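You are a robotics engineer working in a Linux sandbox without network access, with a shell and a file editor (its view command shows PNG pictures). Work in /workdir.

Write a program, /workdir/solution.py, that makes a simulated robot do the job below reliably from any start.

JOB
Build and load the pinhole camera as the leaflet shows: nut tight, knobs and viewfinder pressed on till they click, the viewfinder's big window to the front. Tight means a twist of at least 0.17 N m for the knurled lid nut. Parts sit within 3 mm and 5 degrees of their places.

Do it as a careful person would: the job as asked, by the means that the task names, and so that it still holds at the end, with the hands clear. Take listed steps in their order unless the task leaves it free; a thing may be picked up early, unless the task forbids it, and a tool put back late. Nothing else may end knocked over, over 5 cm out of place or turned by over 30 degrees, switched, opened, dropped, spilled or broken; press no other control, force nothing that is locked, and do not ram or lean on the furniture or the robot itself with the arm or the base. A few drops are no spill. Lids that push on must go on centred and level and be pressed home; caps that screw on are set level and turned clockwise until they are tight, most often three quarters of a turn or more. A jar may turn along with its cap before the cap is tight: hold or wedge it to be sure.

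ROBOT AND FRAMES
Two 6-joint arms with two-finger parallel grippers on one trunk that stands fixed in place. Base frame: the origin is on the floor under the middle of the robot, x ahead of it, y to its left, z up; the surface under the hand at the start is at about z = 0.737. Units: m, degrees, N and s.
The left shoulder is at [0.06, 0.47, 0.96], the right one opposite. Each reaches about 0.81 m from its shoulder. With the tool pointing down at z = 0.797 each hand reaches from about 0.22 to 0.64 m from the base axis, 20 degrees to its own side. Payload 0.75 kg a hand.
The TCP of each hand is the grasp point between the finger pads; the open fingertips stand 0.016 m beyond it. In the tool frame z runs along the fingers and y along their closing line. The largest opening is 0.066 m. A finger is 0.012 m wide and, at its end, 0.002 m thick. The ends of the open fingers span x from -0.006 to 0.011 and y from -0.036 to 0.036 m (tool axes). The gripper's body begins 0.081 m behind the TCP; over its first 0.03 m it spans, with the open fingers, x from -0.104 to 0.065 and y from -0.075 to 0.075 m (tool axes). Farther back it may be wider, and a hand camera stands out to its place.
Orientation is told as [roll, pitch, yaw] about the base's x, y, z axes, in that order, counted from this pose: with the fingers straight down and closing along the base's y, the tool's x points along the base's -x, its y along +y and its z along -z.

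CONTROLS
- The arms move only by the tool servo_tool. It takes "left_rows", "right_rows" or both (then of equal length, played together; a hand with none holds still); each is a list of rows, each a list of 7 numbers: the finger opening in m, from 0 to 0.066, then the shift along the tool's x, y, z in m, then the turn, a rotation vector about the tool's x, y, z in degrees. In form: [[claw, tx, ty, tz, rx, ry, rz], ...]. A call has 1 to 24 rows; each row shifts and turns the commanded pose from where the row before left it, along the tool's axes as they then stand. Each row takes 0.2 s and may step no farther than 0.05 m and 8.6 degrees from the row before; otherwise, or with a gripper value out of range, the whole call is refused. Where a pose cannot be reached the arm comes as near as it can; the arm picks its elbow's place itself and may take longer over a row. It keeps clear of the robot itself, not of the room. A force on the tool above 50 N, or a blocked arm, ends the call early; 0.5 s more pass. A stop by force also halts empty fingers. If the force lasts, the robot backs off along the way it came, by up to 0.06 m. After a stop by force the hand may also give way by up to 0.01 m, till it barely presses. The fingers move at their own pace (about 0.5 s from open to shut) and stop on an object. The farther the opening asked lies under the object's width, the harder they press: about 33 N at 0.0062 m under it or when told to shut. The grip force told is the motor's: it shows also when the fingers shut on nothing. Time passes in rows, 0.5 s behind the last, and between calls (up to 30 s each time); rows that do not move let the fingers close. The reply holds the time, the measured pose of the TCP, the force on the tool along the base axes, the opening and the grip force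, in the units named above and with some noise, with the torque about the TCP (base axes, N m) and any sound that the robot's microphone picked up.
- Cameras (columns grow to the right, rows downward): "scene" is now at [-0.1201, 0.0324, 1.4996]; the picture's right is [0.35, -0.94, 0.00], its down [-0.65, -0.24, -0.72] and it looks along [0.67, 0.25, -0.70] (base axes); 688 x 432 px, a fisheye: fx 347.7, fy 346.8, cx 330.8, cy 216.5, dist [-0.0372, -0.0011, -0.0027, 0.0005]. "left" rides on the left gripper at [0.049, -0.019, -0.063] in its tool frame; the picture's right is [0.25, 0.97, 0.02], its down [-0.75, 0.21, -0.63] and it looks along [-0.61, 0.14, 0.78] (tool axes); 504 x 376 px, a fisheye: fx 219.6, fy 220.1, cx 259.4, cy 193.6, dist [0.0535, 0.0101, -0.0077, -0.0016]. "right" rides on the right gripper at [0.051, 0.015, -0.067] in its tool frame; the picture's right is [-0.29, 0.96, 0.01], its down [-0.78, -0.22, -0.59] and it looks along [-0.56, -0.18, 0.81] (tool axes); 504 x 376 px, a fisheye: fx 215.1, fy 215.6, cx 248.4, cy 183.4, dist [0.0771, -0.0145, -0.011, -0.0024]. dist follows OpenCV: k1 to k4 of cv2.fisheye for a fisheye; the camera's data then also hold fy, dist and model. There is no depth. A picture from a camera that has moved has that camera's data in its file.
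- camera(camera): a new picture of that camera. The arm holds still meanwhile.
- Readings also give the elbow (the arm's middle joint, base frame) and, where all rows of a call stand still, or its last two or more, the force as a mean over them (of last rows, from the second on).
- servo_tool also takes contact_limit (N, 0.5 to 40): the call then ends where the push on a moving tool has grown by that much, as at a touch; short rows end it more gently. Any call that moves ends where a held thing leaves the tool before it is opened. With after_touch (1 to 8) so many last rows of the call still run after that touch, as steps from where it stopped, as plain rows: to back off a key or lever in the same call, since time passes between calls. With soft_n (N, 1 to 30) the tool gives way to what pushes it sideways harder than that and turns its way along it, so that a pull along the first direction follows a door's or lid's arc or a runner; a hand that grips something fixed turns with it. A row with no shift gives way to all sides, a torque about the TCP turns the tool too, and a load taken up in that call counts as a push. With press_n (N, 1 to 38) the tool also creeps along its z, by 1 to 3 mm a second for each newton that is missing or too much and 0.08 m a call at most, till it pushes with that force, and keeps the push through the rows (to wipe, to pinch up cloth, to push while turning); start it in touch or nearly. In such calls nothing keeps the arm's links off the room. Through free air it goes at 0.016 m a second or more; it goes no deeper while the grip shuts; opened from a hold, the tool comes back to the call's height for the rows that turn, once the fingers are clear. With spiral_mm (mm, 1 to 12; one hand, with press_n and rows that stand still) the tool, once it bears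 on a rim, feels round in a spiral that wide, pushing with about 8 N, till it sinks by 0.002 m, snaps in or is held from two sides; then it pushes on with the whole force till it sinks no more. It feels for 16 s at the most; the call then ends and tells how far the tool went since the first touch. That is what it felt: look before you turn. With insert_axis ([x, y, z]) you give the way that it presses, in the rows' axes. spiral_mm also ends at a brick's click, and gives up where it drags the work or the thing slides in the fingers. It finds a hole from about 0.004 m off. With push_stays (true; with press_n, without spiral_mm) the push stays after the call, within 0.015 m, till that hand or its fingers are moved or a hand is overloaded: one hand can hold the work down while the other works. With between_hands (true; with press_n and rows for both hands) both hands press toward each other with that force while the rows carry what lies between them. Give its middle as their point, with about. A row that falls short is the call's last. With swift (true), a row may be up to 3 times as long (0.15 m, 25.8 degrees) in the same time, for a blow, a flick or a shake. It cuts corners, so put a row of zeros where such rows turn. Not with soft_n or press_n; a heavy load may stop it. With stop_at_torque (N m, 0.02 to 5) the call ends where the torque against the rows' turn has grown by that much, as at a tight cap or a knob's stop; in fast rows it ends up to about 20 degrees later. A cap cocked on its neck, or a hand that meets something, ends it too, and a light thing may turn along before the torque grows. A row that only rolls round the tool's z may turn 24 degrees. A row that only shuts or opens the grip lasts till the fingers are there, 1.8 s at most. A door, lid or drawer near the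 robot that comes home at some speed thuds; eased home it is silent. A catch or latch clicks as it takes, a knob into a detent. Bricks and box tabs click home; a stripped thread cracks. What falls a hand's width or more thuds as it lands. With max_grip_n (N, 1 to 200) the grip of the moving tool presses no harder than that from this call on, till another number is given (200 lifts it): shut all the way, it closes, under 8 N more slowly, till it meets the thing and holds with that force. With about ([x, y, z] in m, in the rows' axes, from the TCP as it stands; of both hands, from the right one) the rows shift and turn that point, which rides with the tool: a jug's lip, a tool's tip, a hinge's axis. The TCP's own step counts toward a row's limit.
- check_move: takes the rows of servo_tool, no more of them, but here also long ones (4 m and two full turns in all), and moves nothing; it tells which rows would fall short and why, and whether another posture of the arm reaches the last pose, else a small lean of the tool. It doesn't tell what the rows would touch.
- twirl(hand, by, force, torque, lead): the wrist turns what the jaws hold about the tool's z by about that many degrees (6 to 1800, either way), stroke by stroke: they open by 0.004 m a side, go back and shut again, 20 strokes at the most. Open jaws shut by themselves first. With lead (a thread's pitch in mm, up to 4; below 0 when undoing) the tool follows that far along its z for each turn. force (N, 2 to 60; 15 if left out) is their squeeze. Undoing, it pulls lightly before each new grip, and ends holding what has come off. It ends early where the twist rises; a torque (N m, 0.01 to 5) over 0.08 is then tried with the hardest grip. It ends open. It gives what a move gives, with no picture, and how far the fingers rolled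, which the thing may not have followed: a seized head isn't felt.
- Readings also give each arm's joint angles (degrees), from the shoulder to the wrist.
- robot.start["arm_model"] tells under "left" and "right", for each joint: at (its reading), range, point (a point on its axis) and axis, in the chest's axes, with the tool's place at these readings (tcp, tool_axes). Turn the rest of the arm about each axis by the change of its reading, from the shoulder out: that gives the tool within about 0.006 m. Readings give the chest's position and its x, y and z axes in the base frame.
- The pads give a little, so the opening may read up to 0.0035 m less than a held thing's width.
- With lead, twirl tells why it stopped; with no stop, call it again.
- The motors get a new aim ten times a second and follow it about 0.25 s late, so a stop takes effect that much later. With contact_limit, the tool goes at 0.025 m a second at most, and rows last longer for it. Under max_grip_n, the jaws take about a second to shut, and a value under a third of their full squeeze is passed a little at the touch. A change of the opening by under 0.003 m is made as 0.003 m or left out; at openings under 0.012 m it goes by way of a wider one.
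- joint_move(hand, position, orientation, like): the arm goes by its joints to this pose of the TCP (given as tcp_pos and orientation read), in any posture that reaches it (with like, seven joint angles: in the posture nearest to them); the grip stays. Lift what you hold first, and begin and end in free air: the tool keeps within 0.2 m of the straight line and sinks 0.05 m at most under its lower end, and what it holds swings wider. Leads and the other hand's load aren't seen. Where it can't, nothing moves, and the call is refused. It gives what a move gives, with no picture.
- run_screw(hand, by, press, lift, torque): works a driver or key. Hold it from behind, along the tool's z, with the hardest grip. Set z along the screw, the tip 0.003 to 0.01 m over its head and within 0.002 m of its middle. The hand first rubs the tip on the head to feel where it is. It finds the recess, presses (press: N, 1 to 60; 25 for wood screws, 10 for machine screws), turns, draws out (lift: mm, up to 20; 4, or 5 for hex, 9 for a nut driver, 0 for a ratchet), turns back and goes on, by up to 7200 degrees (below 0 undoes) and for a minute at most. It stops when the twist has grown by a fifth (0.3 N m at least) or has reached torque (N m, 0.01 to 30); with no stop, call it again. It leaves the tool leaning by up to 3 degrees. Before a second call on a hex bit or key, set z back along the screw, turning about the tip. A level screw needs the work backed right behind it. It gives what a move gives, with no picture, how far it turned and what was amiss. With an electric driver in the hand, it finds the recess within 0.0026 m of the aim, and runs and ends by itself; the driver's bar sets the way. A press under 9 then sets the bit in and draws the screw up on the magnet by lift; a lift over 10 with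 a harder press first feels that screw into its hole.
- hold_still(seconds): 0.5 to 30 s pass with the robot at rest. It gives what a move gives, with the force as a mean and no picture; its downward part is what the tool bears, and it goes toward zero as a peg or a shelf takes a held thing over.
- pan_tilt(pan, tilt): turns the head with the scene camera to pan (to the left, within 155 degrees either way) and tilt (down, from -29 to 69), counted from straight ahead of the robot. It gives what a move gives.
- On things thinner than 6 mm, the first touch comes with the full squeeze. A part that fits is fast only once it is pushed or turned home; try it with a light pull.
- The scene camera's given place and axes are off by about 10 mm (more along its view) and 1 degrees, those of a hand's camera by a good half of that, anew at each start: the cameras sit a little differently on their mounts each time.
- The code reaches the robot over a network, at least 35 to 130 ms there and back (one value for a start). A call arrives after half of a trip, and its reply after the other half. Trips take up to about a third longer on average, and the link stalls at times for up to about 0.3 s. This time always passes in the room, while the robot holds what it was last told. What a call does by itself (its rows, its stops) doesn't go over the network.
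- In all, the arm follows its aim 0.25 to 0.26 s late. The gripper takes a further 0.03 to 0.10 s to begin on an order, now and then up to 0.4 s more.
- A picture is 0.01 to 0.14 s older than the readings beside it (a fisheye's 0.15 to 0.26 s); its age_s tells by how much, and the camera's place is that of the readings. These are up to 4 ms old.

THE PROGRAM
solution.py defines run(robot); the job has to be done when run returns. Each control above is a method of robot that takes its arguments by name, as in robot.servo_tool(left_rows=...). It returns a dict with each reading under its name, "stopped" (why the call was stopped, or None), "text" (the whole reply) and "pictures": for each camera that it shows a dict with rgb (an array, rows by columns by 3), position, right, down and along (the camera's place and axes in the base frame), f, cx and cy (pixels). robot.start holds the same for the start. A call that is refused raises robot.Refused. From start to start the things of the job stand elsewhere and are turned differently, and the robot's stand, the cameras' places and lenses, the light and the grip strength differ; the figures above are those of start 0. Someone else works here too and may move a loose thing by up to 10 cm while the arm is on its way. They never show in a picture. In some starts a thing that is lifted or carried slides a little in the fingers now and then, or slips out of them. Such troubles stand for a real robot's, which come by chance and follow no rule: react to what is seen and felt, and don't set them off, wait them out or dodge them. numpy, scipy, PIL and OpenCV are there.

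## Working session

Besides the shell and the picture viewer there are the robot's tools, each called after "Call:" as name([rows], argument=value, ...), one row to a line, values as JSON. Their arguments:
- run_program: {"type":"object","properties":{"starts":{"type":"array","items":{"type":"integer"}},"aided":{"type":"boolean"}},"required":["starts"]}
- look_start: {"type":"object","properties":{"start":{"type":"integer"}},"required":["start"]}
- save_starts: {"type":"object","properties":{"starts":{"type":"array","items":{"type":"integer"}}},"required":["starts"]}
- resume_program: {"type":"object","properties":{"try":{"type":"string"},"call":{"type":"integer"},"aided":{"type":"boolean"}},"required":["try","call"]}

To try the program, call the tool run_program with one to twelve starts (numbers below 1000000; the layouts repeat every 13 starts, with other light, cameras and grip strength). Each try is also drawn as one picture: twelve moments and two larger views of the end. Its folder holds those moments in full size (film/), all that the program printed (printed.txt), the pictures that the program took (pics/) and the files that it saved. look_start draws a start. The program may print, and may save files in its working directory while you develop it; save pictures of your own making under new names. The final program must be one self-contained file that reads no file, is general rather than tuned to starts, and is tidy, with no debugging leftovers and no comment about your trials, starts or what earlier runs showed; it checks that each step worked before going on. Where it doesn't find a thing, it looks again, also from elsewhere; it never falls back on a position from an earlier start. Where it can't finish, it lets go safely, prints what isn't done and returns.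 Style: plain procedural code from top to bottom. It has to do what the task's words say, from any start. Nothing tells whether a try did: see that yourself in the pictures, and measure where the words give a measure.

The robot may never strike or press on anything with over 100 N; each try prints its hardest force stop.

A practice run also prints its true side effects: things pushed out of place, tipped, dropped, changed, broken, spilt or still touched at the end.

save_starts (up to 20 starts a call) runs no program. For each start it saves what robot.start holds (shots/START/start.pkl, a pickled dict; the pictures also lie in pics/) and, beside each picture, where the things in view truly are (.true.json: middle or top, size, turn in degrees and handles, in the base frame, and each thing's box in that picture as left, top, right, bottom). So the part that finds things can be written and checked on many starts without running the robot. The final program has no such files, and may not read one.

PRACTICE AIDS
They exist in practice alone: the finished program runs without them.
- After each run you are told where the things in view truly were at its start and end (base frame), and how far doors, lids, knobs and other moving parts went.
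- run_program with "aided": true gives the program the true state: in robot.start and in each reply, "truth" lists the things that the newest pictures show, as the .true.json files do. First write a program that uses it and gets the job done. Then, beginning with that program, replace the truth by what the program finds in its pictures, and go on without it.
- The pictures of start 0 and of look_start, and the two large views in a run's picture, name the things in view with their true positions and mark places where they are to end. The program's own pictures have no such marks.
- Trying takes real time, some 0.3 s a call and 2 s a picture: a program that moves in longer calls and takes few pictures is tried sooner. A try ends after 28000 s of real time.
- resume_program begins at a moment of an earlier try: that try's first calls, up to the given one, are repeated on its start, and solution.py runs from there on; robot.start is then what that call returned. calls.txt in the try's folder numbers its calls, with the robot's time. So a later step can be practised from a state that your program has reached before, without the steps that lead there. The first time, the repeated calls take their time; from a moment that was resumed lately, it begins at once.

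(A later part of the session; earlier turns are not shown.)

View /tmp/a.png

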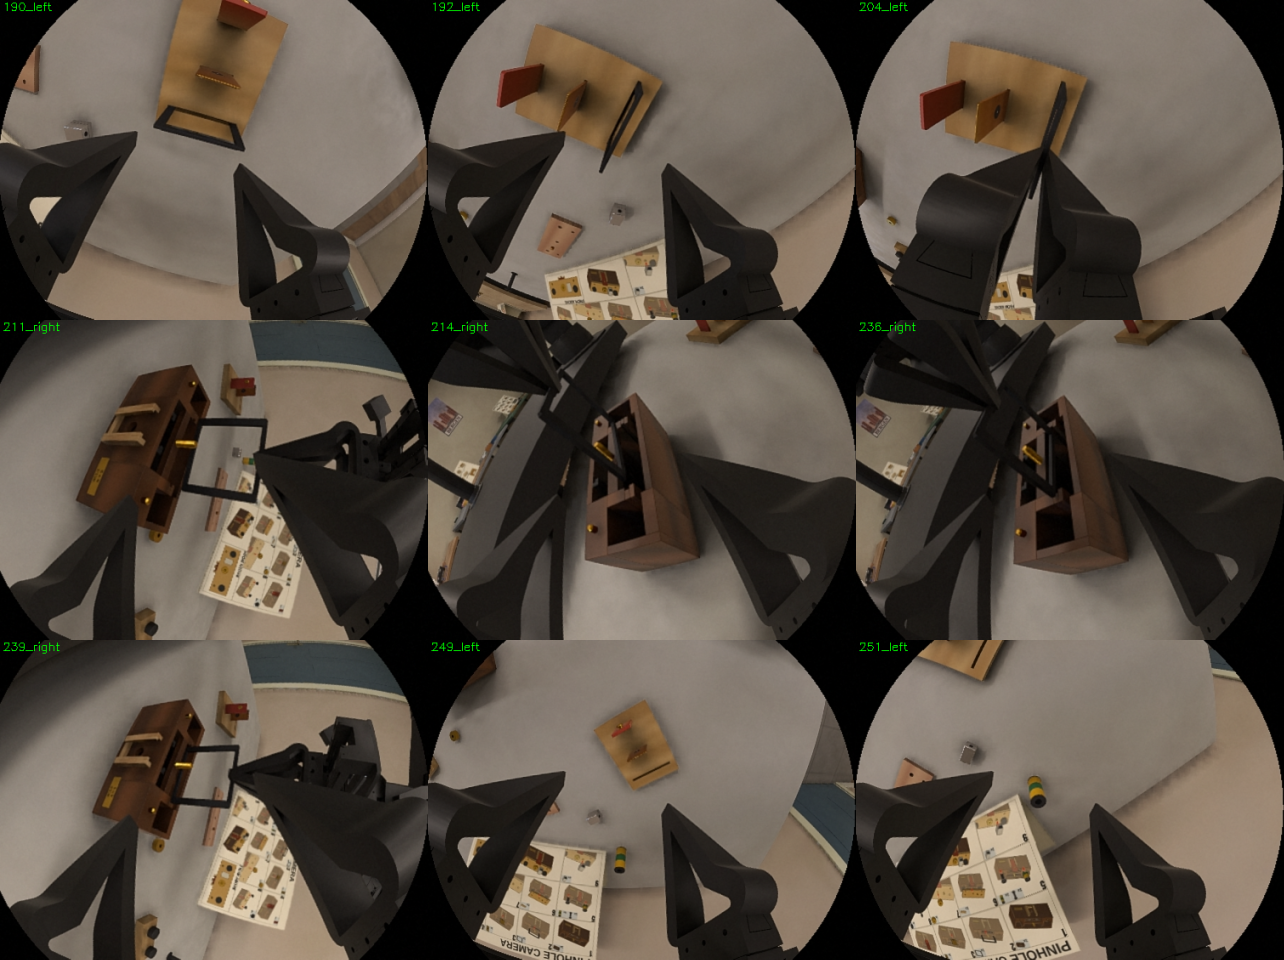

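```bash
cd /workdir && cp solution.py /tmp/final_b.py && rm -rf /tmp/src_039 && cp -r src /tmp/src_039 && cat build.py dev/harness.py dev/inject.py; cat n s
```

```text
import sys,glob
src=''.join(open(f).read().rstrip('\n')+'\n\n\n' for f in sorted(glob.glob('/workdir/src/*.py')))
if len(sys.argv)>1:
    src=src.replace('def run(robot)','def main(robot)')+open('/workdir/dev/harness.py').read()
    for f in sys.argv[1:]:
        if f!='dev': src+=open(f).read()
else:
    import re
    src='\n'.join(l for l in src.split('\n') if not re.match(r'\s*note\(',l)).rstrip('\n')+'\n'
compile(src,'solution.py','exec')
open('/workdir/solution.py','w').write(src);print(src.count('\n'),'lines')

# ================= dev harness
import pickle, time, traceback, copy
np.set_printoptions(suppress=True, linewidth=200, precision=2)
UNITS = np.repeat([MM, DEG], 3)
NAMES = {'pinhole camera body': 'body', 'film roll': 'film', 'empty spool': 'spool', 'frame mask': 'mask', 'pinhole plate': 'plate',
         'shutter slide': 'shutter', 'camera lid': 'lid', 'knurled lid nut': 'nut', 'winding knob': 'knob', 'viewfinder': 'finder',
         'slide holder': 'slide holder', 'knob holder': 'knob holder', 'camera leaflet': 'leaflet'}
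DEV = {'n': 0, 'views': [], 'calls': [], 'truth': {}, 'notes': [], 'tag': None, 'states': {}}

class Spy:
    def __init__(s, robot):
        s.r = robot; s.start = robot.start; s.Refused = robot.Refused; s.see(robot.start)
    def see(s, r):
        DEV['last_truth'] = r.get('truth')
        for t in r.get('truth') or []:
            n = NAMES.get(t['name'], t['name'])
            if n == 'knob':
                d = {k: length(np.array(DEV['truth'][k]['centre']) - t['centre']) if k in DEV['truth'] else 0.02 for k in ('knob', 'second knob')}
                n = min(d, key=d.get)
            DEV['truth'][n] = t
    def __getattr__(s, name):
        def call(**kw):
            drop = False
            if name == 'servo_tool' and DEV.get('armed'):
                key = [k for k in kw if 'rows' in k][0]; rows = kw[key]; cum = np.cumsum([length(np.array(x[1:4])) for x in rows])
                if rows[0][0] == 0 and cum[-1] > 0.1:
                    k = min(15, int(np.searchsorted(cum, RNG.uniform(0.02, 0.17))))
                    kw = {key: rows[:k + 1] + [[min(0.066, DEV['armed'][1] + 0.014)] + [0] * 6] * 4 + [[0] * 7] * 4}; drop = True
            r = getattr(s.r, name)(**kw); DEV['n'] += 1; s.see(r)
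            if drop:
                note('INJECTED', DEV['armed'][0], k); r = dict(r, stopped='injected'); DEV['dropped'].append(DEV.pop('armed')[0])
            DEV['calls'].append((DEV['n'], name, kw, {k: v for k, v in r.items() if k != 'pictures'}))
            odd = {k: v for k, v in r.items() if k not in s.start and 'mean force' not in k and 'joints allow' not in k and k not in ('truth', 'taken', 'stops so far')}
            if odd: note('  REPLY', name, str(odd)[:400])
            return r
        return call

def note(*a):
    DEV['notes'].append('%d %s' % (DEV['n'], ' '.join(('%.3g' % x if isinstance(x, float) else str(x)) for x in a)))
    with open('notes.txt', 'a') as f: f.write(DEV['notes'][-1] + '\n')
    if a[0] == '  closed' and INJECT:
        DEV['armed'] = (a[1], a[3] * MM) if a[1] not in DEV['dropped'] and a[1] == DEV.get('part', 'body') and a[1] in INJECT else None
    if a[0] == 'survey' and DEV['dropped'] and DEV['last_truth'] is not None:
        n = DEV['dropped'][-1]; note('  lies', [(k, t['centre'], t['tilt']) for k, t in DEV['truth'].items() if k.endswith(n.split()[-1])])
    DEV['surveys'] = 0 if a[0] == 'FITTED' else DEV.get('surveys', 0) + (a[0] == 'survey')
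    DEV['tries'] = 0 if a[0] == 'FITTED' else DEV.get('tries', 0) + (a[0] in ('fetch', 'seat', 'move', 'bring body'))
    if a[0] != 'cpu' and (DEV['surveys'] > MOST_SURVEYS or DEV['tries'] > MOST_TRIES): raise StopRun()

RNG = np.random.default_rng()
INJECT = []
DEV['dropped'] = []
_fit_part, _tighten_nut = fit_part, tighten_nut
def fit_part(job, name):
    DEV.update(part=name, surveys=0, tries=0)
    try:
        return _fit_part(job, name)
    except StopRun:
        if not INJECT or name == 'lid': raise
        DEV.update(surveys=0, tries=0); note('SKIPPED', name)
        for h in HANDS: free_hand(job, h)
        return True
def tighten_nut(job, attempt):
    return bool(INJECT) or _tighten_nut(job, attempt)
MOST_SURVEYS = 4
MOST_TRIES = 12
class StopRun(Exception): pass
def light(job):
    return copy.deepcopy({k: v for k, v in job.items() if k not in ('robot', 'shapes', 'reading', 'views', 'overview', 'sightings')})

_make_view = make_view
def make_view(job, camera, picture):
    v = _make_view(job, camera, picture); v['n'] = DEV['n']
    st = light(job); st['sightings'] = list(job['sightings'])
    DEV['views'].append({'n': DEV['n'], 'camera': camera, 'tag': DEV['tag'], 'picture': {k: x for k, x in picture.items() if k != 'rgb'}, 'job': st, 'truth': DEV['last_truth']})
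    return v

def true_pose(job, name, t=None):
    t = t or DEV['truth'][name]
    return shift(t['centre']) @ turn(Z * t['yaw'] * DEG) @ turn(X * (np.pi if t['tilt'] > 150 else 0)) @ shift(-job['shapes'][name]['middle'])

def rel_truth(job, name):
    if not DEV['last_truth']: return ''
    b = DEV['truth']['body']
    B = shift(b['centre']) @ turn(Z * b['yaw'] * DEG) @ shift(np.array([0, 4, -45.5]) * MM * job['scale'])
    want = np.array(SEATS[name][0]) * MM * job['scale'] + job['shapes'][name]['middle']
    ts = [t for t in DEV['last_truth'] if NAMES.get(t['name']) == name.replace('second ', '')]
    if not ts: return 'unseen'
    t = min(ts, key=lambda t: length(apply(inv(B), t['centre']) - want))
    return 'TRUE off %s yaw %d tilt %d' % ((apply(inv(B), t['centre']) - want) / MM, (t['yaw'] - b['yaw'] + 180) % 360 - 180, t['tilt'])

def against_truth(job):
    out = []
    for n, P in job['places'].items():
        ts = [t for k, t in DEV['truth'].items() if k.replace('second ', '') == n.replace('second ', '') and n != 'leaflet']
        if not ts: continue
        c = apply(P, job['shapes'][n]['middle']); t = min(ts, key=lambda t: length(c - t['centre']))
        yaw = 0 if n in ROUND else wrap(heading(P[:, 0]) - t['yaw'] * DEG) / DEG
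        if n in ('mask', 'plate') or n in NESTS: yaw = (yaw + 90) % 180 - 90
        if length(c - t['centre']) > .012 or abs(yaw) > 6: out.append('WRONG %s %d mm %d deg' % (n, length(c - t['centre']) / MM, yaw))
    return out

def run(robot):
    t0 = time.process_time()
    try:
        main(Spy(robot))
    except StopRun:
        pass
    except Exception:
        note('CRASH', ' | '.join(l.strip() for l in traceback.format_exc().split('\n') if '^^' not in l)[-700:])
    note('cpu', time.process_time() - t0)
    pickle.dump(DEV, open('dev.pkl', 'wb'))


INJECT = [n for n in RESTS if RNG.random() < {'body': .8, 'lid': 1, 'mask': 1, 'shutter': .6, 'nut': .6}.get(n, .3)]
#!/usr/bin/env python3
# ./n 019_5 [from [to [exclude-regex]]]
import sys,glob,re
d=sorted(glob.glob('/workdir/runs/'+sys.argv[1].replace('_','_start')))[-1]
A=sys.argv[2:]+[None]*3
def f(m):
    return '['+' '.join(('%.1f'%float(x)).replace('-0.0','0').replace('.0','') if re.match(r'^-?[\d.]+(e-?\d+)?$',x) else x for x in m.group(1).replace(',',' ').split())+']'
for l in open(d+'/notes.txt').read().split('\n'):
    k=l.split(' ')[0]
    if not k.isdigit() or "'taken'" in l or re.search(r"{'stops so far': '[^']*'}",l) or not int(A[0] or 0)<=int(k)<=int(A[1] or 1e9) or (A[2] and re.search(A[2],l)): continue
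    print(re.sub(' +',' ',re.sub(r'\[([^\[\]]*)\]',f,l)))
if not A[1]: print(open(d+'/printed.txt').read(),end='')
#!/usr/bin/env python3
# ./s 025 : one short story per start
import sys,glob,re
for d in sorted(glob.glob('/workdir/runs/%s_start*'%sys.argv[1]),key=lambda d:int(d.split('start')[-1])):
    out=[]
    for l in open(d+'/notes.txt'):
        w=l.split()
        if len(w)<2: continue
        if w[1]=='FITTED':
            m=re.search(r'FITTED (.*?) ?(TRUE off \[(.*)\] yaw (\S+) tilt (\S+)|unseen)?$',l.strip());bad=''
            if m[3]:
                o=[float(x) for x in m[3].split()]
                if sum(x*x for x in o[:2 if m[1]=='nut' else 3])>7 or int(m[5])>3 or (m[1] in('shutter','lid','finder') and abs(int(m[4]))>3): bad='!!%s y%s t%s'%([round(x) for x in o],m[4],m[5])
            out.append('%s@%s%s'%(m[1].upper().replace('SECOND ',''),w[0],bad))
        elif w[1]=='TIGHT': out.append('TIGHT:%s,z%s'%(w[2][0],(re.findall(r'(\S+) *\]',l) or [''])[0]))
        elif w[1] in('fetch','seat'): out.append(w[1][0])
        elif w[1]=='entered': out.append('e')
        elif w[1]=='stroke': out.append('/')
        elif w[1]=='survey': out.append('survey@'+w[0]+re.sub(r"'|\[\]|WRONG \D* 1\d mm -?\d deg|,",'',' '.join(w[2:])).replace('[]','').strip())
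        elif w[1]=='INJECTED': out.append('drop@'+w[0])
        elif w[1] in('STRAINED','LOST') and out and out[-1].startswith('drop@'): pass
        elif w[1] in('move','meeting','forget','LOST','STRAINED','SKIPPED','rake'): out.append(w[1]+':'+w[2]+'@'+w[0])
        elif w[1]=='CRASH': out.append(l.strip()[-400:])
        elif w[1]=='REPLY' and 'snap' not in l and "'taken'" not in l: out.append(w[0]+('LEFT' if 'left the tool' in l else 'FORCE' if 'its limit' in l else ' '.join(w[3:])[:80]))
        elif w[1]=='cpu': out.append('END@'+w[0])
    print(d.split('start')[-1]+':',re.sub(r'(?<= [fse/]) (?=[fse/] )','',' '.join(out)),'|',open(d+'/printed.txt').read().strip()[:30])
```

```bash
cd /workdir && cat src/i_handle.py src/b_shapes.py
```

```text
# ---------------------------------------------------------------- picking up and setting down

STRONG_REACH = 0.57             # from its shoulder, up to which an arm lifts the body with ease


def freedom(pose, shifts, turns, about=(0, 0, 0), axes=np.eye(3)):
    """Steps (mm and degrees, along given axes) that a pose may take; the turns are about a point of its own frame."""
    lever = -pose[:3, :3] @ about
    steps = [np.append(axis * size * MM, 0 * X) for axis, size in zip(axes.T, shifts)]
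    return np.array(steps + [np.append(np.cross(axis, lever), axis) * size * DEG for axis, size in zip(axes.T, turns)]).T


def surroundings(job, name):
    """All other things, as (shape, pose) pairs."""
    held = {job[hand]["holds"]: tool_pose(job, hand) @ job[hand]["held"] for hand in HANDS if job[hand]["holds"]}
    return [(job["shapes"][other], pose) for other, pose in {**job["places"], **held}.items() if other != name]


def refit(job, views, name, pose, steps, enough=0.7, tries=8):
    """The best fit of a thing's edges near a pose, from several starts if the first is poor."""
    best = None
    for guess in np.random.default_rng(1).normal(size=(tries, steps.shape[1])) * np.linspace(0, 1.5, tries)[:, None] ** 0.5:
        found = fit_edges(views, job["shapes"][name], moved(pose, steps @ guess), steps, surroundings(job, name), (10, 6, 3, 2), pose)
        if best is None or found["share"] > best["share"] + 0.02:
            best = found
        if best["share"] > enough:
            break
    return best


def update_place(job, views, name, spread=4, enough=SEEN):
    """Fit a resting thing near its known place. Gives whether it is there. A part in a holder keeps the place of its nest."""
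    pose, middle = job["places"][name], job["shapes"][name]["middle"]
    found = refit(job, views, name, pose, freedom(pose, (spread, spread, 1.5 * len(views)), (0.4, 0.4, spread)))
    note("  place", name, found["share"], found["count"], gap(pose, found["pose"])[:3] / MM, gap(pose, found["pose"])[3:] / DEG)
    if holder_of(job, name):
        return found["share"] > SEEN and length((apply(found["pose"], middle) - apply(pose, middle))[:2]) < 7 * MM
    if found["share"] > enough:
        job["places"][name] = found["pose"]
    return found["share"] > enough


def update_holder(job, views, holder):
    """Fit a holder near its known place, by its colour too, and move what stands in it along. Gives whether it was seen."""
    before, inside = job["places"][holder], [name for name in job["places"] if holder_of(job, name) == holder]
    fits = [fit_resting(job, views, holder, before @ shift(0.011 * way), 3) for way in (0 * X, X, -X, Y, -Y)]
    job["places"][holder] = max(fits, key=merit)["pose"]
    seen = update_place(job, views, holder, 1.5)
    note("  holder moved", gap(before, job["places"][holder]) / UNITS)
    for name in inside:
        job["places"][name] = job["places"][holder] @ inv(before) @ job["places"][name]
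    return seen


def update_held(job, views, hand):
    """Fit the pose of the held part in the fingers, and keep the fit if it is good."""
    arm, tool = job[hand], tool_pose(job, hand)
    pose = tool @ arm["held"]
    steps = freedom(pose, (2.5, 0.4, 1.5), (2.5, 3, 1), apply(inv(arm["held"]), PAD - 4 * MM * Z), tool[:3, :3])
    found = refit(job, views, arm["holds"], pose, steps, 0.6)
    note("  held", arm["holds"], found["share"], found["count"], gap(arm["held"], inv(tool) @ found["pose"])[:3] / MM, gap(arm["held"], inv(tool) @ found["pose"])[3:] / DEG)
    if found["share"] > 0.8 * SEEN:
        arm["held"] = inv(tool) @ found["pose"]
    return found["share"] > 0.8 * SEEN


def squeezed(held, grasp):
    """The pose in the tool that a part takes when the pads centre and square it."""
    pinch = apply(held, grasp["pinch"])
    closing = held[:3, :3] @ grasp["closing"]
    return shift(pinch * (1, 0, 1)) @ turn(np.cross(closing, Y)) @ shift(-pinch) @ held


def close_on(job, hand, name, grasp, pose):
    """Shut the fingers on a part at a pose. Gives whether they hold it."""
    arm = job[hand]
    set_claw(job, hand, 0)
    pause(job, hand, 2)
    note("  closed", name, arm["width"] / MM, grasp["width"] / MM, gap(inv(grasp["pose"]), inv(tool_pose(job, hand)) @ pose)[:3] / MM)
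    if abs(arm["width"] + 1.5 * MM - grasp["width"]) > 4 * MM:
        return False
    arm.update(holds=name, held=squeezed(inv(tool_pose(job, hand)) @ pose, grasp), taken_from=pose,
               held_width=grasp["width"], grip_width=arm["width"])
    job["places"].pop(name, None)
    return True


def still_holds(job, hand):
    arm = job[hand]
    return bool(arm["holds"]) and arm["width"] > max(0.2 * MM, min(0.5 * arm["grip_width"], arm["grip_width"] - 3 * MM))


def rise(job, hand, height, pace=0.01):
    """Lift the tool straight up, in a second move if the first falls short. Gives whether nothing held it back."""
    goal = shift(height * Z) @ tool_pose(job, hand)
    return height <= 0 or glide(job, hand, goal, pace) and ((goal - tool_pose(job, hand))[2, 3] < 6 * MM or glide(job, hand, goal, pace))


def look_round(job, hand, posture, spins=(80, 50), count=1):
    """Go to a posture, taking some pictures with the hand turned aside and one there. None at all if the arm doesn't get there."""
    views = []
    for spin in () if posture is None else np.outer(spins, (1, -1) if posture[5] < 0 else (-1, 1)).ravel():
        turned = posture + np.eye(6)[5] * spin * DEG
        if len(views) < count and abs(turned[5]) < HIGHEST[5] and arm_clearance(job, hand, turned) > 8 * MM and travel(job, hand, turned):
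            views.append(snap(job, hand))
    return views + [snap(job, hand)] if travel(job, hand, posture) else []


def come_down(job, hand, goal):
    """Lower the open fingers round a part, to a pose. Gives whether they got there."""
    glide(job, hand, shift(0.018 * Z) @ goal, 0.008)
    settle(job, hand, shift(0.018 * Z) @ goal, PAD, 1.2 * MM, 0, 3 * MM, 6)
    if length(landing(job, hand, shift(0.018 * Z) @ goal, PAD)[1][:2]) > 4 * MM:
        return False
    glide(job, hand, shift(2 * MM * Z) @ goal, 0.005)
    settle(job, hand, goal, PAD, 1.2 * MM, 0, 1.1 * MM, 10)
    height, miss, _ = landing(job, hand, goal, PAD)
    note("  down", height / MM, miss[:2] / MM)
    return abs(height) < 3 * MM and length(miss[:2]) < 3.5 * MM


def holder_came_along(job, hand, holder):
    """Whether a holder hangs on the part that is being drawn out of it."""
    view, pose = snap(job, hand), job["places"][holder]
    nest = apply(inv(pose), job[hand]["taken_from"][:3, 3])
    step = (tool_pose(job, hand) @ job[hand]["held"] - job[hand]["taken_from"])[:3, 3]
    lifted = shift(step) @ pose
    resting = refit(job, [view], holder, pose, freedom(pose, (4, 4, 0.2), (0.1, 0.1, 4)))
    hanging = refit(job, [view], holder, lifted, freedom(lifted, (2, 2, 0.5), (5, 5, 3), nest), 0.75, 12)
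    note("  came along", resting["share"], resting["count"], hanging["share"], (apply(hanging["pose"], nest) - apply(pose, nest))[2] / MM)
    return hanging["share"] > max(0.6, resting["share"] + 0.15) and (apply(hanging["pose"], nest) - apply(pose, nest))[2] > 0.6 * step[2]


def levelled(pose, point):
    """A pose that lies nearly flat, turned about a point of its own frame to lie quite flat."""
    tilt = np.cross(pose[:3, 1] * np.sign(pose[2, 1]), Z)
    return moved(pose @ shift(point), np.append(0 * X, tilt * (length(tilt) < 3.5 * DEG))) @ shift(-point)


def pick(job, name, plan):
    """Pick a part up as planned, checking its place from just above. Gives whether the hand holds it."""
    hand, holder = plan["hand"], holder_of(job, name)
    make_way(job, hand)
    views = look_round(job, hand, angles_for(job, hand, shift(0.03 * Z) @ job["places"][name] @ plan["pose"]))
    enough = max(SEEN, SURE - 0.04 * max(1, job["forgotten"].count(name)))
    if not views or holder and not update_holder(job, views, holder) or not update_place(job, views, name, 4, enough):
        forget(job, name)
        return False
    pose = levelled(job["places"][name], plan["pinch"]) if plan["by_touch"] else job["places"][name]
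    goal = shift(tips_too_low(job, pose @ plan["pose"], plan["opening"]) * Z) @ pose @ plan["pose"]
    set_claw(job, hand, plan["opening"])
    if come_down(job, hand, goal) and (not plan["by_touch"] or sink(job, hand, 8 * MM)) and close_on(job, hand, name, plan, pose):
        rise(job, hand, 0.022 * (name != "body"), 0.004)
        if not (holder and still_holds(job, hand) and holder_came_along(job, hand, holder)):
            return still_holds(job, hand)
        glide(job, hand, goal, 0.004, free=False)
        job[hand]["holds"], job["places"][name] = None, pose
    set_claw(job, hand, plan["opening"])
    rise(job, hand, 0.03)
    set_claw(job, hand, OPEN)
    return False


def let_go(job, hand, height=0.035):
    """Open the fingers a little, higher up if something is in their way, then lift the hand clear and open it wide."""
    arm = job[hand]
    for tries_left in (2, 1, 0):
        set_claw(job, hand, release_opening(arm["held_width"]))
        if arm["width"] > arm["grip_width"] + 3 * MM or not tries_left:
            break
        set_claw(job, hand, 0)
        sink(job, hand, -4 * MM)
    arm["holds"] = None
    rise(job, hand, height)
    set_claw(job, hand, OPEN)


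def set_down(job, hand, pose):
    """Stand the held thing on the table at a pose."""
    arm = job[hand]
    name, goal = arm["holds"], pose @ inv(arm["held"])
    above = angles_for(job, hand, shift(0.012 * Z) @ goal, 5 * DEG)
    if not travel(job, hand, above) or not still_holds(job, hand):
        return False
    settle(job, hand, shift(0.008 * Z) @ goal, PAD, 2 * MM, 0, 2 * MM, 3)
    glide(job, hand, shift(-3 * MM * Z) @ goal, 0.003, free=False)
    job["places"][name] = shift(gap(goal, tool_pose(job, hand))[:3] * (1, 1, 0)) @ pose
    let_go(job, hand)
    return True


def free_spots(job, hand, name, pose, grasp, wanted):
    """Places on the table, nearest to a wanted one first, where a hand can stand a part that now rests at a pose."""
    upright = shift(*-pose[:2, 3], job["table"] - part_skin(job, name, pose)[:, 2].min()) @ pose
    opening = release_opening(grasp["width"])
    room = min(0.008, hand_room(job, hand, pose @ grasp["pose"], opening, name) - 2 * MM)
    points = np.mgrid[0.27:0.62:0.03, -0.5:0.51:0.03].reshape(2, -1).T
    for x, y in points[np.argsort(np.linalg.norm(points - wanted, axis=1))]:
        spots = [shift(x, y, 0) @ turn(Z * yaw * DEG) @ upright for yaw in range(0, 360, 30)]
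        costs = [posture_cost(job, hand, spot @ grasp["pose"], 0.03) for spot in spots]
        for cost, spot in sorted(zip(costs, spots), key=lambda option: option[0])[:3]:
            skin = part_skin(job, name, spot)
            if cost < np.inf and skin[:, 0].min() > 0.26 and not crowded(job, name, spot, 0.035) and not at_work_spot(job, skin):
                if hand_room(job, hand, spot @ grasp["pose"], opening, name) > room:
                    yield spot


def crowded(job, name, pose, room=0.015):
    """Whether a thing at a pose would lie too near, or on top of, another."""
    others = np.array([other[:3, 3] + 5 * MM * Z for key, other in job["places"].items() if key != name])
    return min(clearance(job, part_skin(job, name, pose), (name,)), distance_to(job["shapes"][name], pose, others).min()) < room


def at_work_spot(job, points):
    """Whether points lie where the body is worked on."""
    return bool(np.all(np.abs(apply(inv(job["work_spot"]), points[:, :3])[:, :2]) < (0.115, 0.06), 1).any())


def put_aside(job, hand, toward):
    """Stand the held thing on a free place toward one arm, on the face it was resting on. Gives whether that worked."""
    arm = job[hand]
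    spots = free_spots(job, hand, arm["holds"], arm["taken_from"], grasp_of(job, hand), (0.38, -0.2 * SIDE[toward]))
    return any(still_holds(job, hand) and set_down(job, hand, spot) for _, spot in zip(range(5), spots))


def free_hand(job, hand):
    """Empty a hand: put aside what it holds, or open it if that has slipped out."""
    if job[hand]["holds"] and not put_aside(job, hand, hand) and not still_holds(job, hand):
        note("LOST", job[hand]["holds"])
        print(f"The {hand} hand has lost the {job[hand]['holds']}.")
        job["last_seen"][job[hand]["holds"]], job[hand]["holds"] = tool_pose(job, hand)[:3, 3], None
        rise(job, hand, 0.02)
        set_claw(job, hand, OPEN)


def lay_down(job, hand):
    """As a last resort, lower what a hand holds straight down till it rests on something, and let it go."""
    if job[hand]["holds"]:
        for _ in range(40):
            if not glide(job, hand, shift(-0.012 * Z) @ tool_pose(job, hand), 0.004):
                break
        relax(job, hand)
        let_go(job, hand)


def move_part(job, name, plan, toward):
    """Pick a part up and stand it within easy reach of one arm, off the work spot. Gives whether that worked."""
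    note("move", name, plan["hand"], float(plan["cost"]), lean_of(job["places"][name] @ plan["pose"]) / DEG, toward)
    return pick(job, name, plan) and put_aside(job, plan["hand"], toward)


def rakings(job, name):
    """Ways to draw a part toward an arm, with the shut fingers on it if it is flat, else behind it: hand, tool pose and stroke."""
    skin = part_skin(job, name, job["places"][name])
    middle, top = apply(job["places"][name], job["shapes"][name]["middle"]), np.percentile(skin[:, 2], 75)
    flat, room = np.ptp(skin[:, 2]) < 0.016, min(4 * MM, clearance(job, skin, (name,)) - MM)
    for lean, side in sorted(np.mgrid[0:53:7.5, -90:91:30].reshape(2, -1).T, key=length):
        for hand, spin in [(hand, spin) for hand in nearest_first(middle) for spin in (0, 180, 90, -90)]:
            bearing = heading(middle - SHOULDER[hand]) + side * DEG
            away = turn(Z * bearing)[:3, 0]
            over = shift(*middle[:2], top + (6 if flat else -8) * MM) @ tool_axes(bearing, lean * DEG, spin * DEG) @ shift(-PAD)
            tools = (shift(behind * away) @ over for behind in np.arange(0, 0.08, 0.005))
            tool = next((tool for tool in tools if hand_room(job, hand, tool, 0, None) > 2 * MM), None)
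            path = [shift(-drawn * away) for drawn in (0, 0.03, 0.06, 0.09)]
            if tool is not None and apply(path[-1], middle)[0] > 0.3 and all(
                    posture_cost(job, hand, step @ tool, 0.04) < np.inf and hand_room(job, hand, step @ tool, 0, name) > MM
                    and clearance(job, carried(step, skin), (name,)) > room for step in path):
                yield hand, tool, -0.09 * away - 0.014 * flat * Z


def rake(job, name):
    """Draw a part that no hand can pinch some way toward an arm. Gives whether one reached it."""
    for _, (hand, tool, stroke) in zip(range(3), rakings(job, name)):
        note("rake", name, hand, lean_of(tool) / DEG, stroke / MM)
        if make_way(job, hand) and travel(job, hand, angles_for(job, hand, shift(0.04 * Z) @ tool)):
            set_claw(job, hand, 0)
            if come_down(job, hand, tool) and sink(job, hand, MM - stroke[2]):
                glide(job, hand, shift(stroke) @ tool, 0.005, free=False, start=shift(stroke[2] * Z) @ tool)
            rise(job, hand, 0.04)
            set_claw(job, hand, OPEN)
            return True
    return False


def carrying_cost(job, hand, grasp, goal, bend):
    """How awkward it is to take the body to a goal in some grasp; inf if the elbow would be bent by less than about an angle."""
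    start, end = (angles_for(job, hand, pose @ grasp["pose"]) for pose in (job["places"]["body"], goal))
    strong = end is not None and min(start[2], end[2] + 6 * DEG) > bend
    return posture_cost(job, hand, goal @ grasp["pose"], 0.03) if strong else np.inf


def drag_body(job, hand):
    """Slide the held body by a free way to where its arm is strong enough, or as near to that as can be, and lift it there."""
    tool = tool_pose(job, hand)
    body, inward = tool @ job[hand]["held"], (SHOULDER[hand] - tool[:3, 3]) * (1, 1, 0)
    room, steps = min(0.012, clearance(job, arm_skin(job, hand, job[hand]["q"])) - MM), [0 * X]
    for side in range(-75, 76, 15):
        for step in np.arange(0.02, 0.25, 0.02)[:, None] * apply(turn(Z * side * DEG), unit(inward)):
            q = angles_for(job, hand, shift(step) @ tool)
            if q is None or crowded(job, "body", shift(step) @ body, room) or clearance(job, arm_skin(job, hand, q)) < room:
                break
            steps.append(step)
    best = min(steps, key=lambda step: max(length(inward - step), STRONG_REACH) + 0.2 * length(step))
    note("  drag", best / MM, length(inward))
    glide(job, hand, shift(best + 0.01 * Z) @ tool, 0.008, start=shift(0.01 * Z) @ tool)
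    rise(job, hand, 0.012 + (tool - tool_pose(job, hand))[2, 3], 0.004)


def move_body(job, goals):
    """Stand the body at the first of some poses that a hand can take it to. A stretched arm is weak, so it is the last choice."""
    for bend, goal in [(bend * DEG, goal) for bend in (58, 50, 0) for goal in goals]:
        plan = plan_grasp(job, "body", lambda hand, grasp: carrying_cost(job, hand, grasp, goal, bend))
        if plan:
            note("move to", goal[:2, 3] / MM, heading(goal[:, 0]) / DEG, bend / DEG, (plan["hand"], round(float(plan["cost"]), 2), round(lean_of(job["places"]["body"] @ plan["pose"]) / DEG)))
            hand = plan["hand"]
            if pick(job, "body", plan):
                drag_body(job, hand)
                update_held(job, [snap(job, hand)], hand)
                if set_down(job, hand, goal) and not update_place(job, [snap(job, hand)], "body", 8):
                    forget(job, "body")
            break
# ---------------------------------------------------------------- the kit's shapes, in mm at nominal size

PAINTS = {                      # colour relative to the table top
    "table": (0.92, 0.92, 0.92), "wood": (0.44, 0.32, 0.23), "hollow": (0.06, 0.04, 0.02), "brass": (0.6, 0.43, 0.12),
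    "pale": (0.73, 0.6, 0.47), "steel": (0.25, 0.24, 0.24), "black": (0.18, 0.18, 0.18), "yellow": (0.79, 0.62, 0.14),
    "green": (0.25, 0.4, 0.29), "red": (0.5, 0.19, 0.17), "beech": (0.86, 0.71, 0.53), "oak": (0.68, 0.54, 0.37),
    "chrome": (0.7, 0.7, 0.7), "polished": (0.55, 0.38, 0.1), "shade": (0.26, 0.18, 0.08), "print": (0.6, 0.55, 0.5),
}
COLOURS = np.array(list(PAINTS.values()))
BLACK, CHROME, *LIGHT_WOODS = (list(PAINTS).index(paint) for paint in ("black", "chrome", "oak", "beech"))
GLOSSY = [list(PAINTS).index(paint) for paint in ("chrome", "polished", "print")] + LIGHT_WOODS     # these may look dark or light
TONE_SPREADS = np.array([(0.6, 0.12 + 0.2 * (r - g) / r, 0.12 + 0.3 * (g - b) / g) for r, g, b in COLOURS])
TONE_SPREADS[GLOSSY[:3]] = (1.2, 0.2, 0.2), (1.5, 0.25, 0.5), (1.0, 0.3, 0.4)
EDGE_NOISE = 0.35               # pixels
SEEN, SURE = 0.45, 0.65         # shares of an outline that have to be found
TOP = 72.0                      # the body's rim
LID = 8.0                       # the lid's thickness


def box(x0, x1, y0, y1, z0, z1, paint):
    return [(None, (x0, y0, z0), (x1, y1, z1), paint)]


def rod(x, y, radius, z0, z1, paint):
    return [(2, (x - radius, y - radius, z0), (x + radius, y + radius, z1), paint)]


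def boss(z, radius, y0, y1, paint):
    return [(1, (-radius, y0, z - radius), (radius, y1, z + radius), paint)]


def opening(x0, x1, y0, y1, paint="hollow", layer=1):
    return box(x0, x1, y0, y1, TOP - 1, TOP + 0.02 * layer, paint)


def lid_hole(x, y, radius):
    return rod(x, y, radius, -0.02, LID + 0.02, "shade")


def mirrored(solids):
    return solids + [(axis, (-hi[0], *lo[1:]), (-lo[0], *hi[1:]), paint) for axis, lo, hi, paint in solids]


REEL_ENDS = rod(0, 0, 12.45, 0, 2, "black") + rod(0, 0, 12.45, 60, 62, "black") + rod(0, 0, 5.3, 61, 62.02, "hollow")
SOLIDS = {
    "body": box(-75, 75, -28, 28, 1.4, TOP, "wood") + opening(-33, 33, -22.9, -7.15) + opening(-33, 33, 2.15, 23)
    + rod(0, -2.5, 2.9, TOP, 90.1, "brass") + box(31, 65.4, -28.3, -27, 15.4, 27.4, "brass")
    + mirrored(opening(42.6, 69.67, -7.5, 19.5) + opening(32, 42, 15.15, 23) + opening(41, 43, 15.15, 19.5)
               + opening(32, 35.56, 7.55, 11.47) + rod(56.35, -18.2, 1.8, TOP, 77.7, "brass")
               + opening(15.5, 19.1, -22.9, -17, "steel", 2) + opening(12.45, 16, -20.05, -17, "steel", 2)
               + box(14.1, 18, -35.8, -28, 16.1, 62.2, "pale") + box(10.6, 15, -35.8, -33.1, 16.1, 62.2, "pale")),
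    "film": REEL_ENDS + rod(0, 0, 11.7, 2, 60, "yellow") + rod(0, 0, 11.8, 21.5, 40.5, "green"),
    "spool": REEL_ENDS + rod(0, 0, 6.4, 2, 60, "black"),
    "mask": mirrored(box(28.4, 35, -1.5, 1.5, 0, 64, "black")) + box(-35, 35, -1.5, 1.5, 60.5, 64, "black")
    + box(-35, 35, -1.5, 1.5, 0, 3.5, "black"),
    "plate": box(-15, 15, -0.8, 0.8, 0, 64, "brass") + boss(32, 5.8, -1, 1, "black"),
    "shutter": box(-13, 13, -2, 2, 0, 68, "red") + boss(51.6, 3.8, -7, -2, "brass"),
    "lid": box(-75, 75, -28, 28, 0, LID, "beech") + rod(-29, 0, 3.3, LID, 13, "brass") + lid_hole(0, -2.55, 3.2)
    + mirrored(lid_hole(56, 5.85, 3.5) + lid_hole(56, -18.1, 2.55)),
    "nut": rod(0, 0, 10.85, 0, 11, "polished") + rod(0, 0, 3.2, -0.02, 11.02, "hollow"),
    "knob": rod(0, 0, 3.2, 0, 15, "chrome") + rod(0, 0, 7, 15, 17.7, "black") + rod(0, 0, 10.85, 17.7, 28, "black"),
    "finder": box(-8.85, 8.85, -13, 13, 7.7, 21, "chrome") + box(-8.8, 8.8, -12.9, 12.9, 0, 7.7, "chrome")
    + box(-7.5, 7.5, -13.2, -12, 8.8, 19.3, "black") + boss(13.8, 3.1, 12, 13.2, "black"),
    "slide holder": box(-45, 45, -62, 62, 0, 16, "oak"),
    "knob holder": box(-42, 42, -18, 18, 0, 18, "oak"),
}
SOLIDS["second knob"] = SOLIDS["knob"]


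def make_shape(solids, scale):
    """Solids in metres (boxes, and rods along an axis), with points along all their edges."""
    solids = [(axis, np.array(lo) * scale * MM, np.array(hi) * scale * MM, list(PAINTS).index(p)) for axis, lo, hi, p in solids]
    lows, highs = np.array([s[1] for s in solids]), np.array([s[2] for s in solids])
    low, high = lows.min(0), highs.max(0)
    spacing = float(np.clip(length(high - low) / 80, 0.8 * MM, 2 * MM))
    points, ways = [], []
    for axis, lo, hi, _ in solids:
        if axis is not None:
            along, radius = np.eye(3)[axis], (hi[0] - lo[0]) / 2
            a = np.linspace(0, 2 * np.pi, max(12, int(2 * np.pi * radius / spacing)), endpoint=False)[:, None]
            out = np.cos(a) * X + np.sin(a) * np.cross(along, X)
            for sign in (-1, 1):
                points.append((lo + hi + sign * along * (hi - lo)) / 2 + radius * out)
                ways.append(np.cross(along, out))
            continue
        for k in range(3):
            count = int(np.ceil((hi[k] - lo[k]) / spacing))
            for first in (lo, hi):
                for second in (lo, hi):
                    p = np.zeros((count, 3))
                    p[:, k] = lo[k] + (np.arange(count) + 0.5) / count * (hi[k] - lo[k])
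                    p[:, k - 1], p[:, k - 2] = first[k - 1], second[k - 2]
                    points.append(p)
                    ways.append(np.tile(np.eye(3)[k], (count, 1)))
    return {"solids": solids, "low": low, "high": high, "middle": (low + high) / 2, "radius": length(high - low) / 2 + MM,
            "centres": (lows + highs) / 2, "halves": (highs - lows) / 2, "round": np.array([s[0] == 2 for s in solids]),
            "spacing": spacing, "edge_points": np.vstack(points), "edge_ways": np.vstack(ways)}
```

```bash
cd /workdir && cat > solution.py <<'E'
def run(robot):
    r = robot.start
    print({k: r[k] for k in r if k.startswith('left_') and k[5:] in ('tcp_pos', 'grip_width', 'force', 'orientation')}, r.get('stopped'), r['right_tcp_pos'], r['text'][-200:])
    for t in robot.camera(camera='scene')['truth']:
        if 'mask' in t['name'] or 'body' in t['name']: print({k: t[k] for k in ('name', 'centre', 'yaw', 'tilt')})
E
```

```text
(no output)
```

Call:
resume_program(try="039_start110", call=201, aided=true)

```text
start 110: the program ran to its end; ended at 511 s after 1 calls; force stops 0; side effects: pin mask is still touched; picture: runs/040_start110/film.png
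truly, at the start (base frame, m): pinhole camera body middle [0.499, 0.166, 0.788], turned 109.0 degrees; film roll middle [0.732, 0.355, 0.773], turned -72.0 degrees; empty spool middle [0.722, -0.263, 0.773], turned -102.0 degrees; frame mask middle [0.5, 0.384, 0.778], turned 120.0 degrees; pinhole plate middle [0.461, 0.361, 0.778], turned -60.0 degrees; shutter slide middle [0.417, 0.336, 0.78], turned -60.0 degrees; camera lid middle [0.632, 0.118, 0.748], turned 114.0 degrees; knurled lid nut middle [0.463, -0.053, 0.747], turned 46.0 degrees; winding knob middle [0.538, -0.191, 0.759], turned 62.0 degrees; winding knob middle [0.561, -0.232, 0.759], turned 1.0 degrees; viewfinder middle [0.624, 0.285, 0.752], turned 36.0 degrees; slide holder middle [0.46, 0.361, 0.749], turned -60.0 degrees; knob holder middle [0.549, -0.212, 0.75], turned -61.0 degrees
truly, at the end (base frame, m): pinhole camera body middle [0.331, -0.001, 0.788], turned -73.0 degrees; film roll middle [0.732, 0.355, 0.773], turned -72.0 degrees; empty spool middle [0.722, -0.263, 0.773], turned -102.0 degrees; frame mask middle [0.345, -0.002, 0.865], turned 107.0 degrees; pinhole plate middle [0.459, 0.354, 0.778], turned -52.0 degrees; shutter slide middle [0.422, 0.325, 0.78], turned -52.0 degrees; camera lid middle [0.632, 0.118, 0.748], turned 114.0 degrees; knurled lid nut middle [0.463, -0.053, 0.747], turned 46.0 degrees; winding knob middle [0.538, -0.191, 0.759], turned 62.0 degrees; winding knob middle [0.561, -0.232, 0.759], turned 1.0 degrees; viewfinder middle [0.624, 0.285, 0.752], turned 36.0 degrees; knob holder middle [0.549, -0.212, 0.75], turned -61.0 degrees; slide holder middle [0.461, 0.355, 0.749], turned -52.0 degrees
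{'left_tcp_pos': [0.3418, -0.0193, 0.9077], 'left_orientation': [4.7, -2.6, -72.7], 'left_force': [-1.4, 2.8, -9.1], 'left_grip_width': 0.002} None [0.2816, -0.097, 0.9011] 81]
left joints allow a turn about the tool's z of: [160.0, -180.0]
chest position: [-0.0001, -0.0, 0.9599]
chest axes: [[1.0, 0.0, 0.0], [0.0, 1.0, 0.0], [0.0, 0.0, 1.0]]
head pan, tilt: [-0.1, 45.0]
{'name': 'pinhole camera body', 'centre': [0.331, -0.001, 0.788], 'yaw': -73.0, 'tilt': 0}
{'name': 'frame mask', 'centre': [0.345, -0.002, 0.865], 'yaw': 107.0, 'tilt': 4}
```

Call:
resume_program(try="039_start110", call=200, aided=true)

```text
start 110: the program ran to its end; ended at 508 s after 1 calls; force stops 0; side effects: pin mask is still touched; picture: runs/041_start110/film.png
truly, at the start (base frame, m): pinhole camera body middle [0.499, 0.166, 0.788], turned 109.0 degrees; film roll middle [0.732, 0.355, 0.773], turned -72.0 degrees; empty spool middle [0.722, -0.263, 0.773], turned -102.0 degrees; frame mask middle [0.5, 0.384, 0.778], turned 120.0 degrees; pinhole plate middle [0.461, 0.361, 0.778], turned -60.0 degrees; shutter slide middle [0.417, 0.336, 0.78], turned -60.0 degrees; camera lid middle [0.632, 0.118, 0.748], turned 114.0 degrees; knurled lid nut middle [0.463, -0.053, 0.747], turned 46.0 degrees; winding knob middle [0.538, -0.191, 0.759], turned 62.0 degrees; winding knob middle [0.561, -0.232, 0.759], turned 1.0 degrees; viewfinder middle [0.624, 0.285, 0.752], turned 36.0 degrees; slide holder middle [0.46, 0.361, 0.749], turned -60.0 degrees; knob holder middle [0.549, -0.212, 0.75], turned -61.0 degrees
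truly, at the end (base frame, m): pinhole camera body middle [0.331, -0.001, 0.788], turned -73.0 degrees; film roll middle [0.732, 0.355, 0.773], turned -72.0 degrees; empty spool middle [0.722, -0.263, 0.773], turned -102.0 degrees; frame mask middle [0.344, 0.0, 0.848], turned 107.0 degrees; pinhole plate middle [0.459, 0.354, 0.778], turned -52.0 degrees; shutter slide middle [0.422, 0.325, 0.78], turned -52.0 degrees; camera lid middle [0.632, 0.118, 0.748], turned 114.0 degrees; knurled lid nut middle [0.463, -0.053, 0.747], turned 46.0 degrees; winding knob middle [0.538, -0.191, 0.759], turned 62.0 degrees; winding knob middle [0.561, -0.232, 0.759], turned 1.0 degrees; viewfinder middle [0.624, 0.285, 0.752], turned 36.0 degrees; knob holder middle [0.549, -0.212, 0.75], turned -61.0 degrees; slide holder middle [0.461, 0.355, 0.749], turned -52.0 degrees
{'left_tcp_pos': [0.3406, -0.0171, 0.8903], 'left_orientation': [4.6, -2.1, -72.8], 'left_force': [4.1, -5.5, 9.9], 'left_grip_width': 0.002} None [0.2813, -0.0971, 0.9008] taken
{'name': 'pinhole camera body', 'centre': [0.331, -0.001, 0.788], 'yaw': -73.0, 'tilt': 0}
{'name': 'frame mask', 'centre': [0.344, 0.0, 0.848], 'yaw': 107.0, 'tilt': 4}
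```

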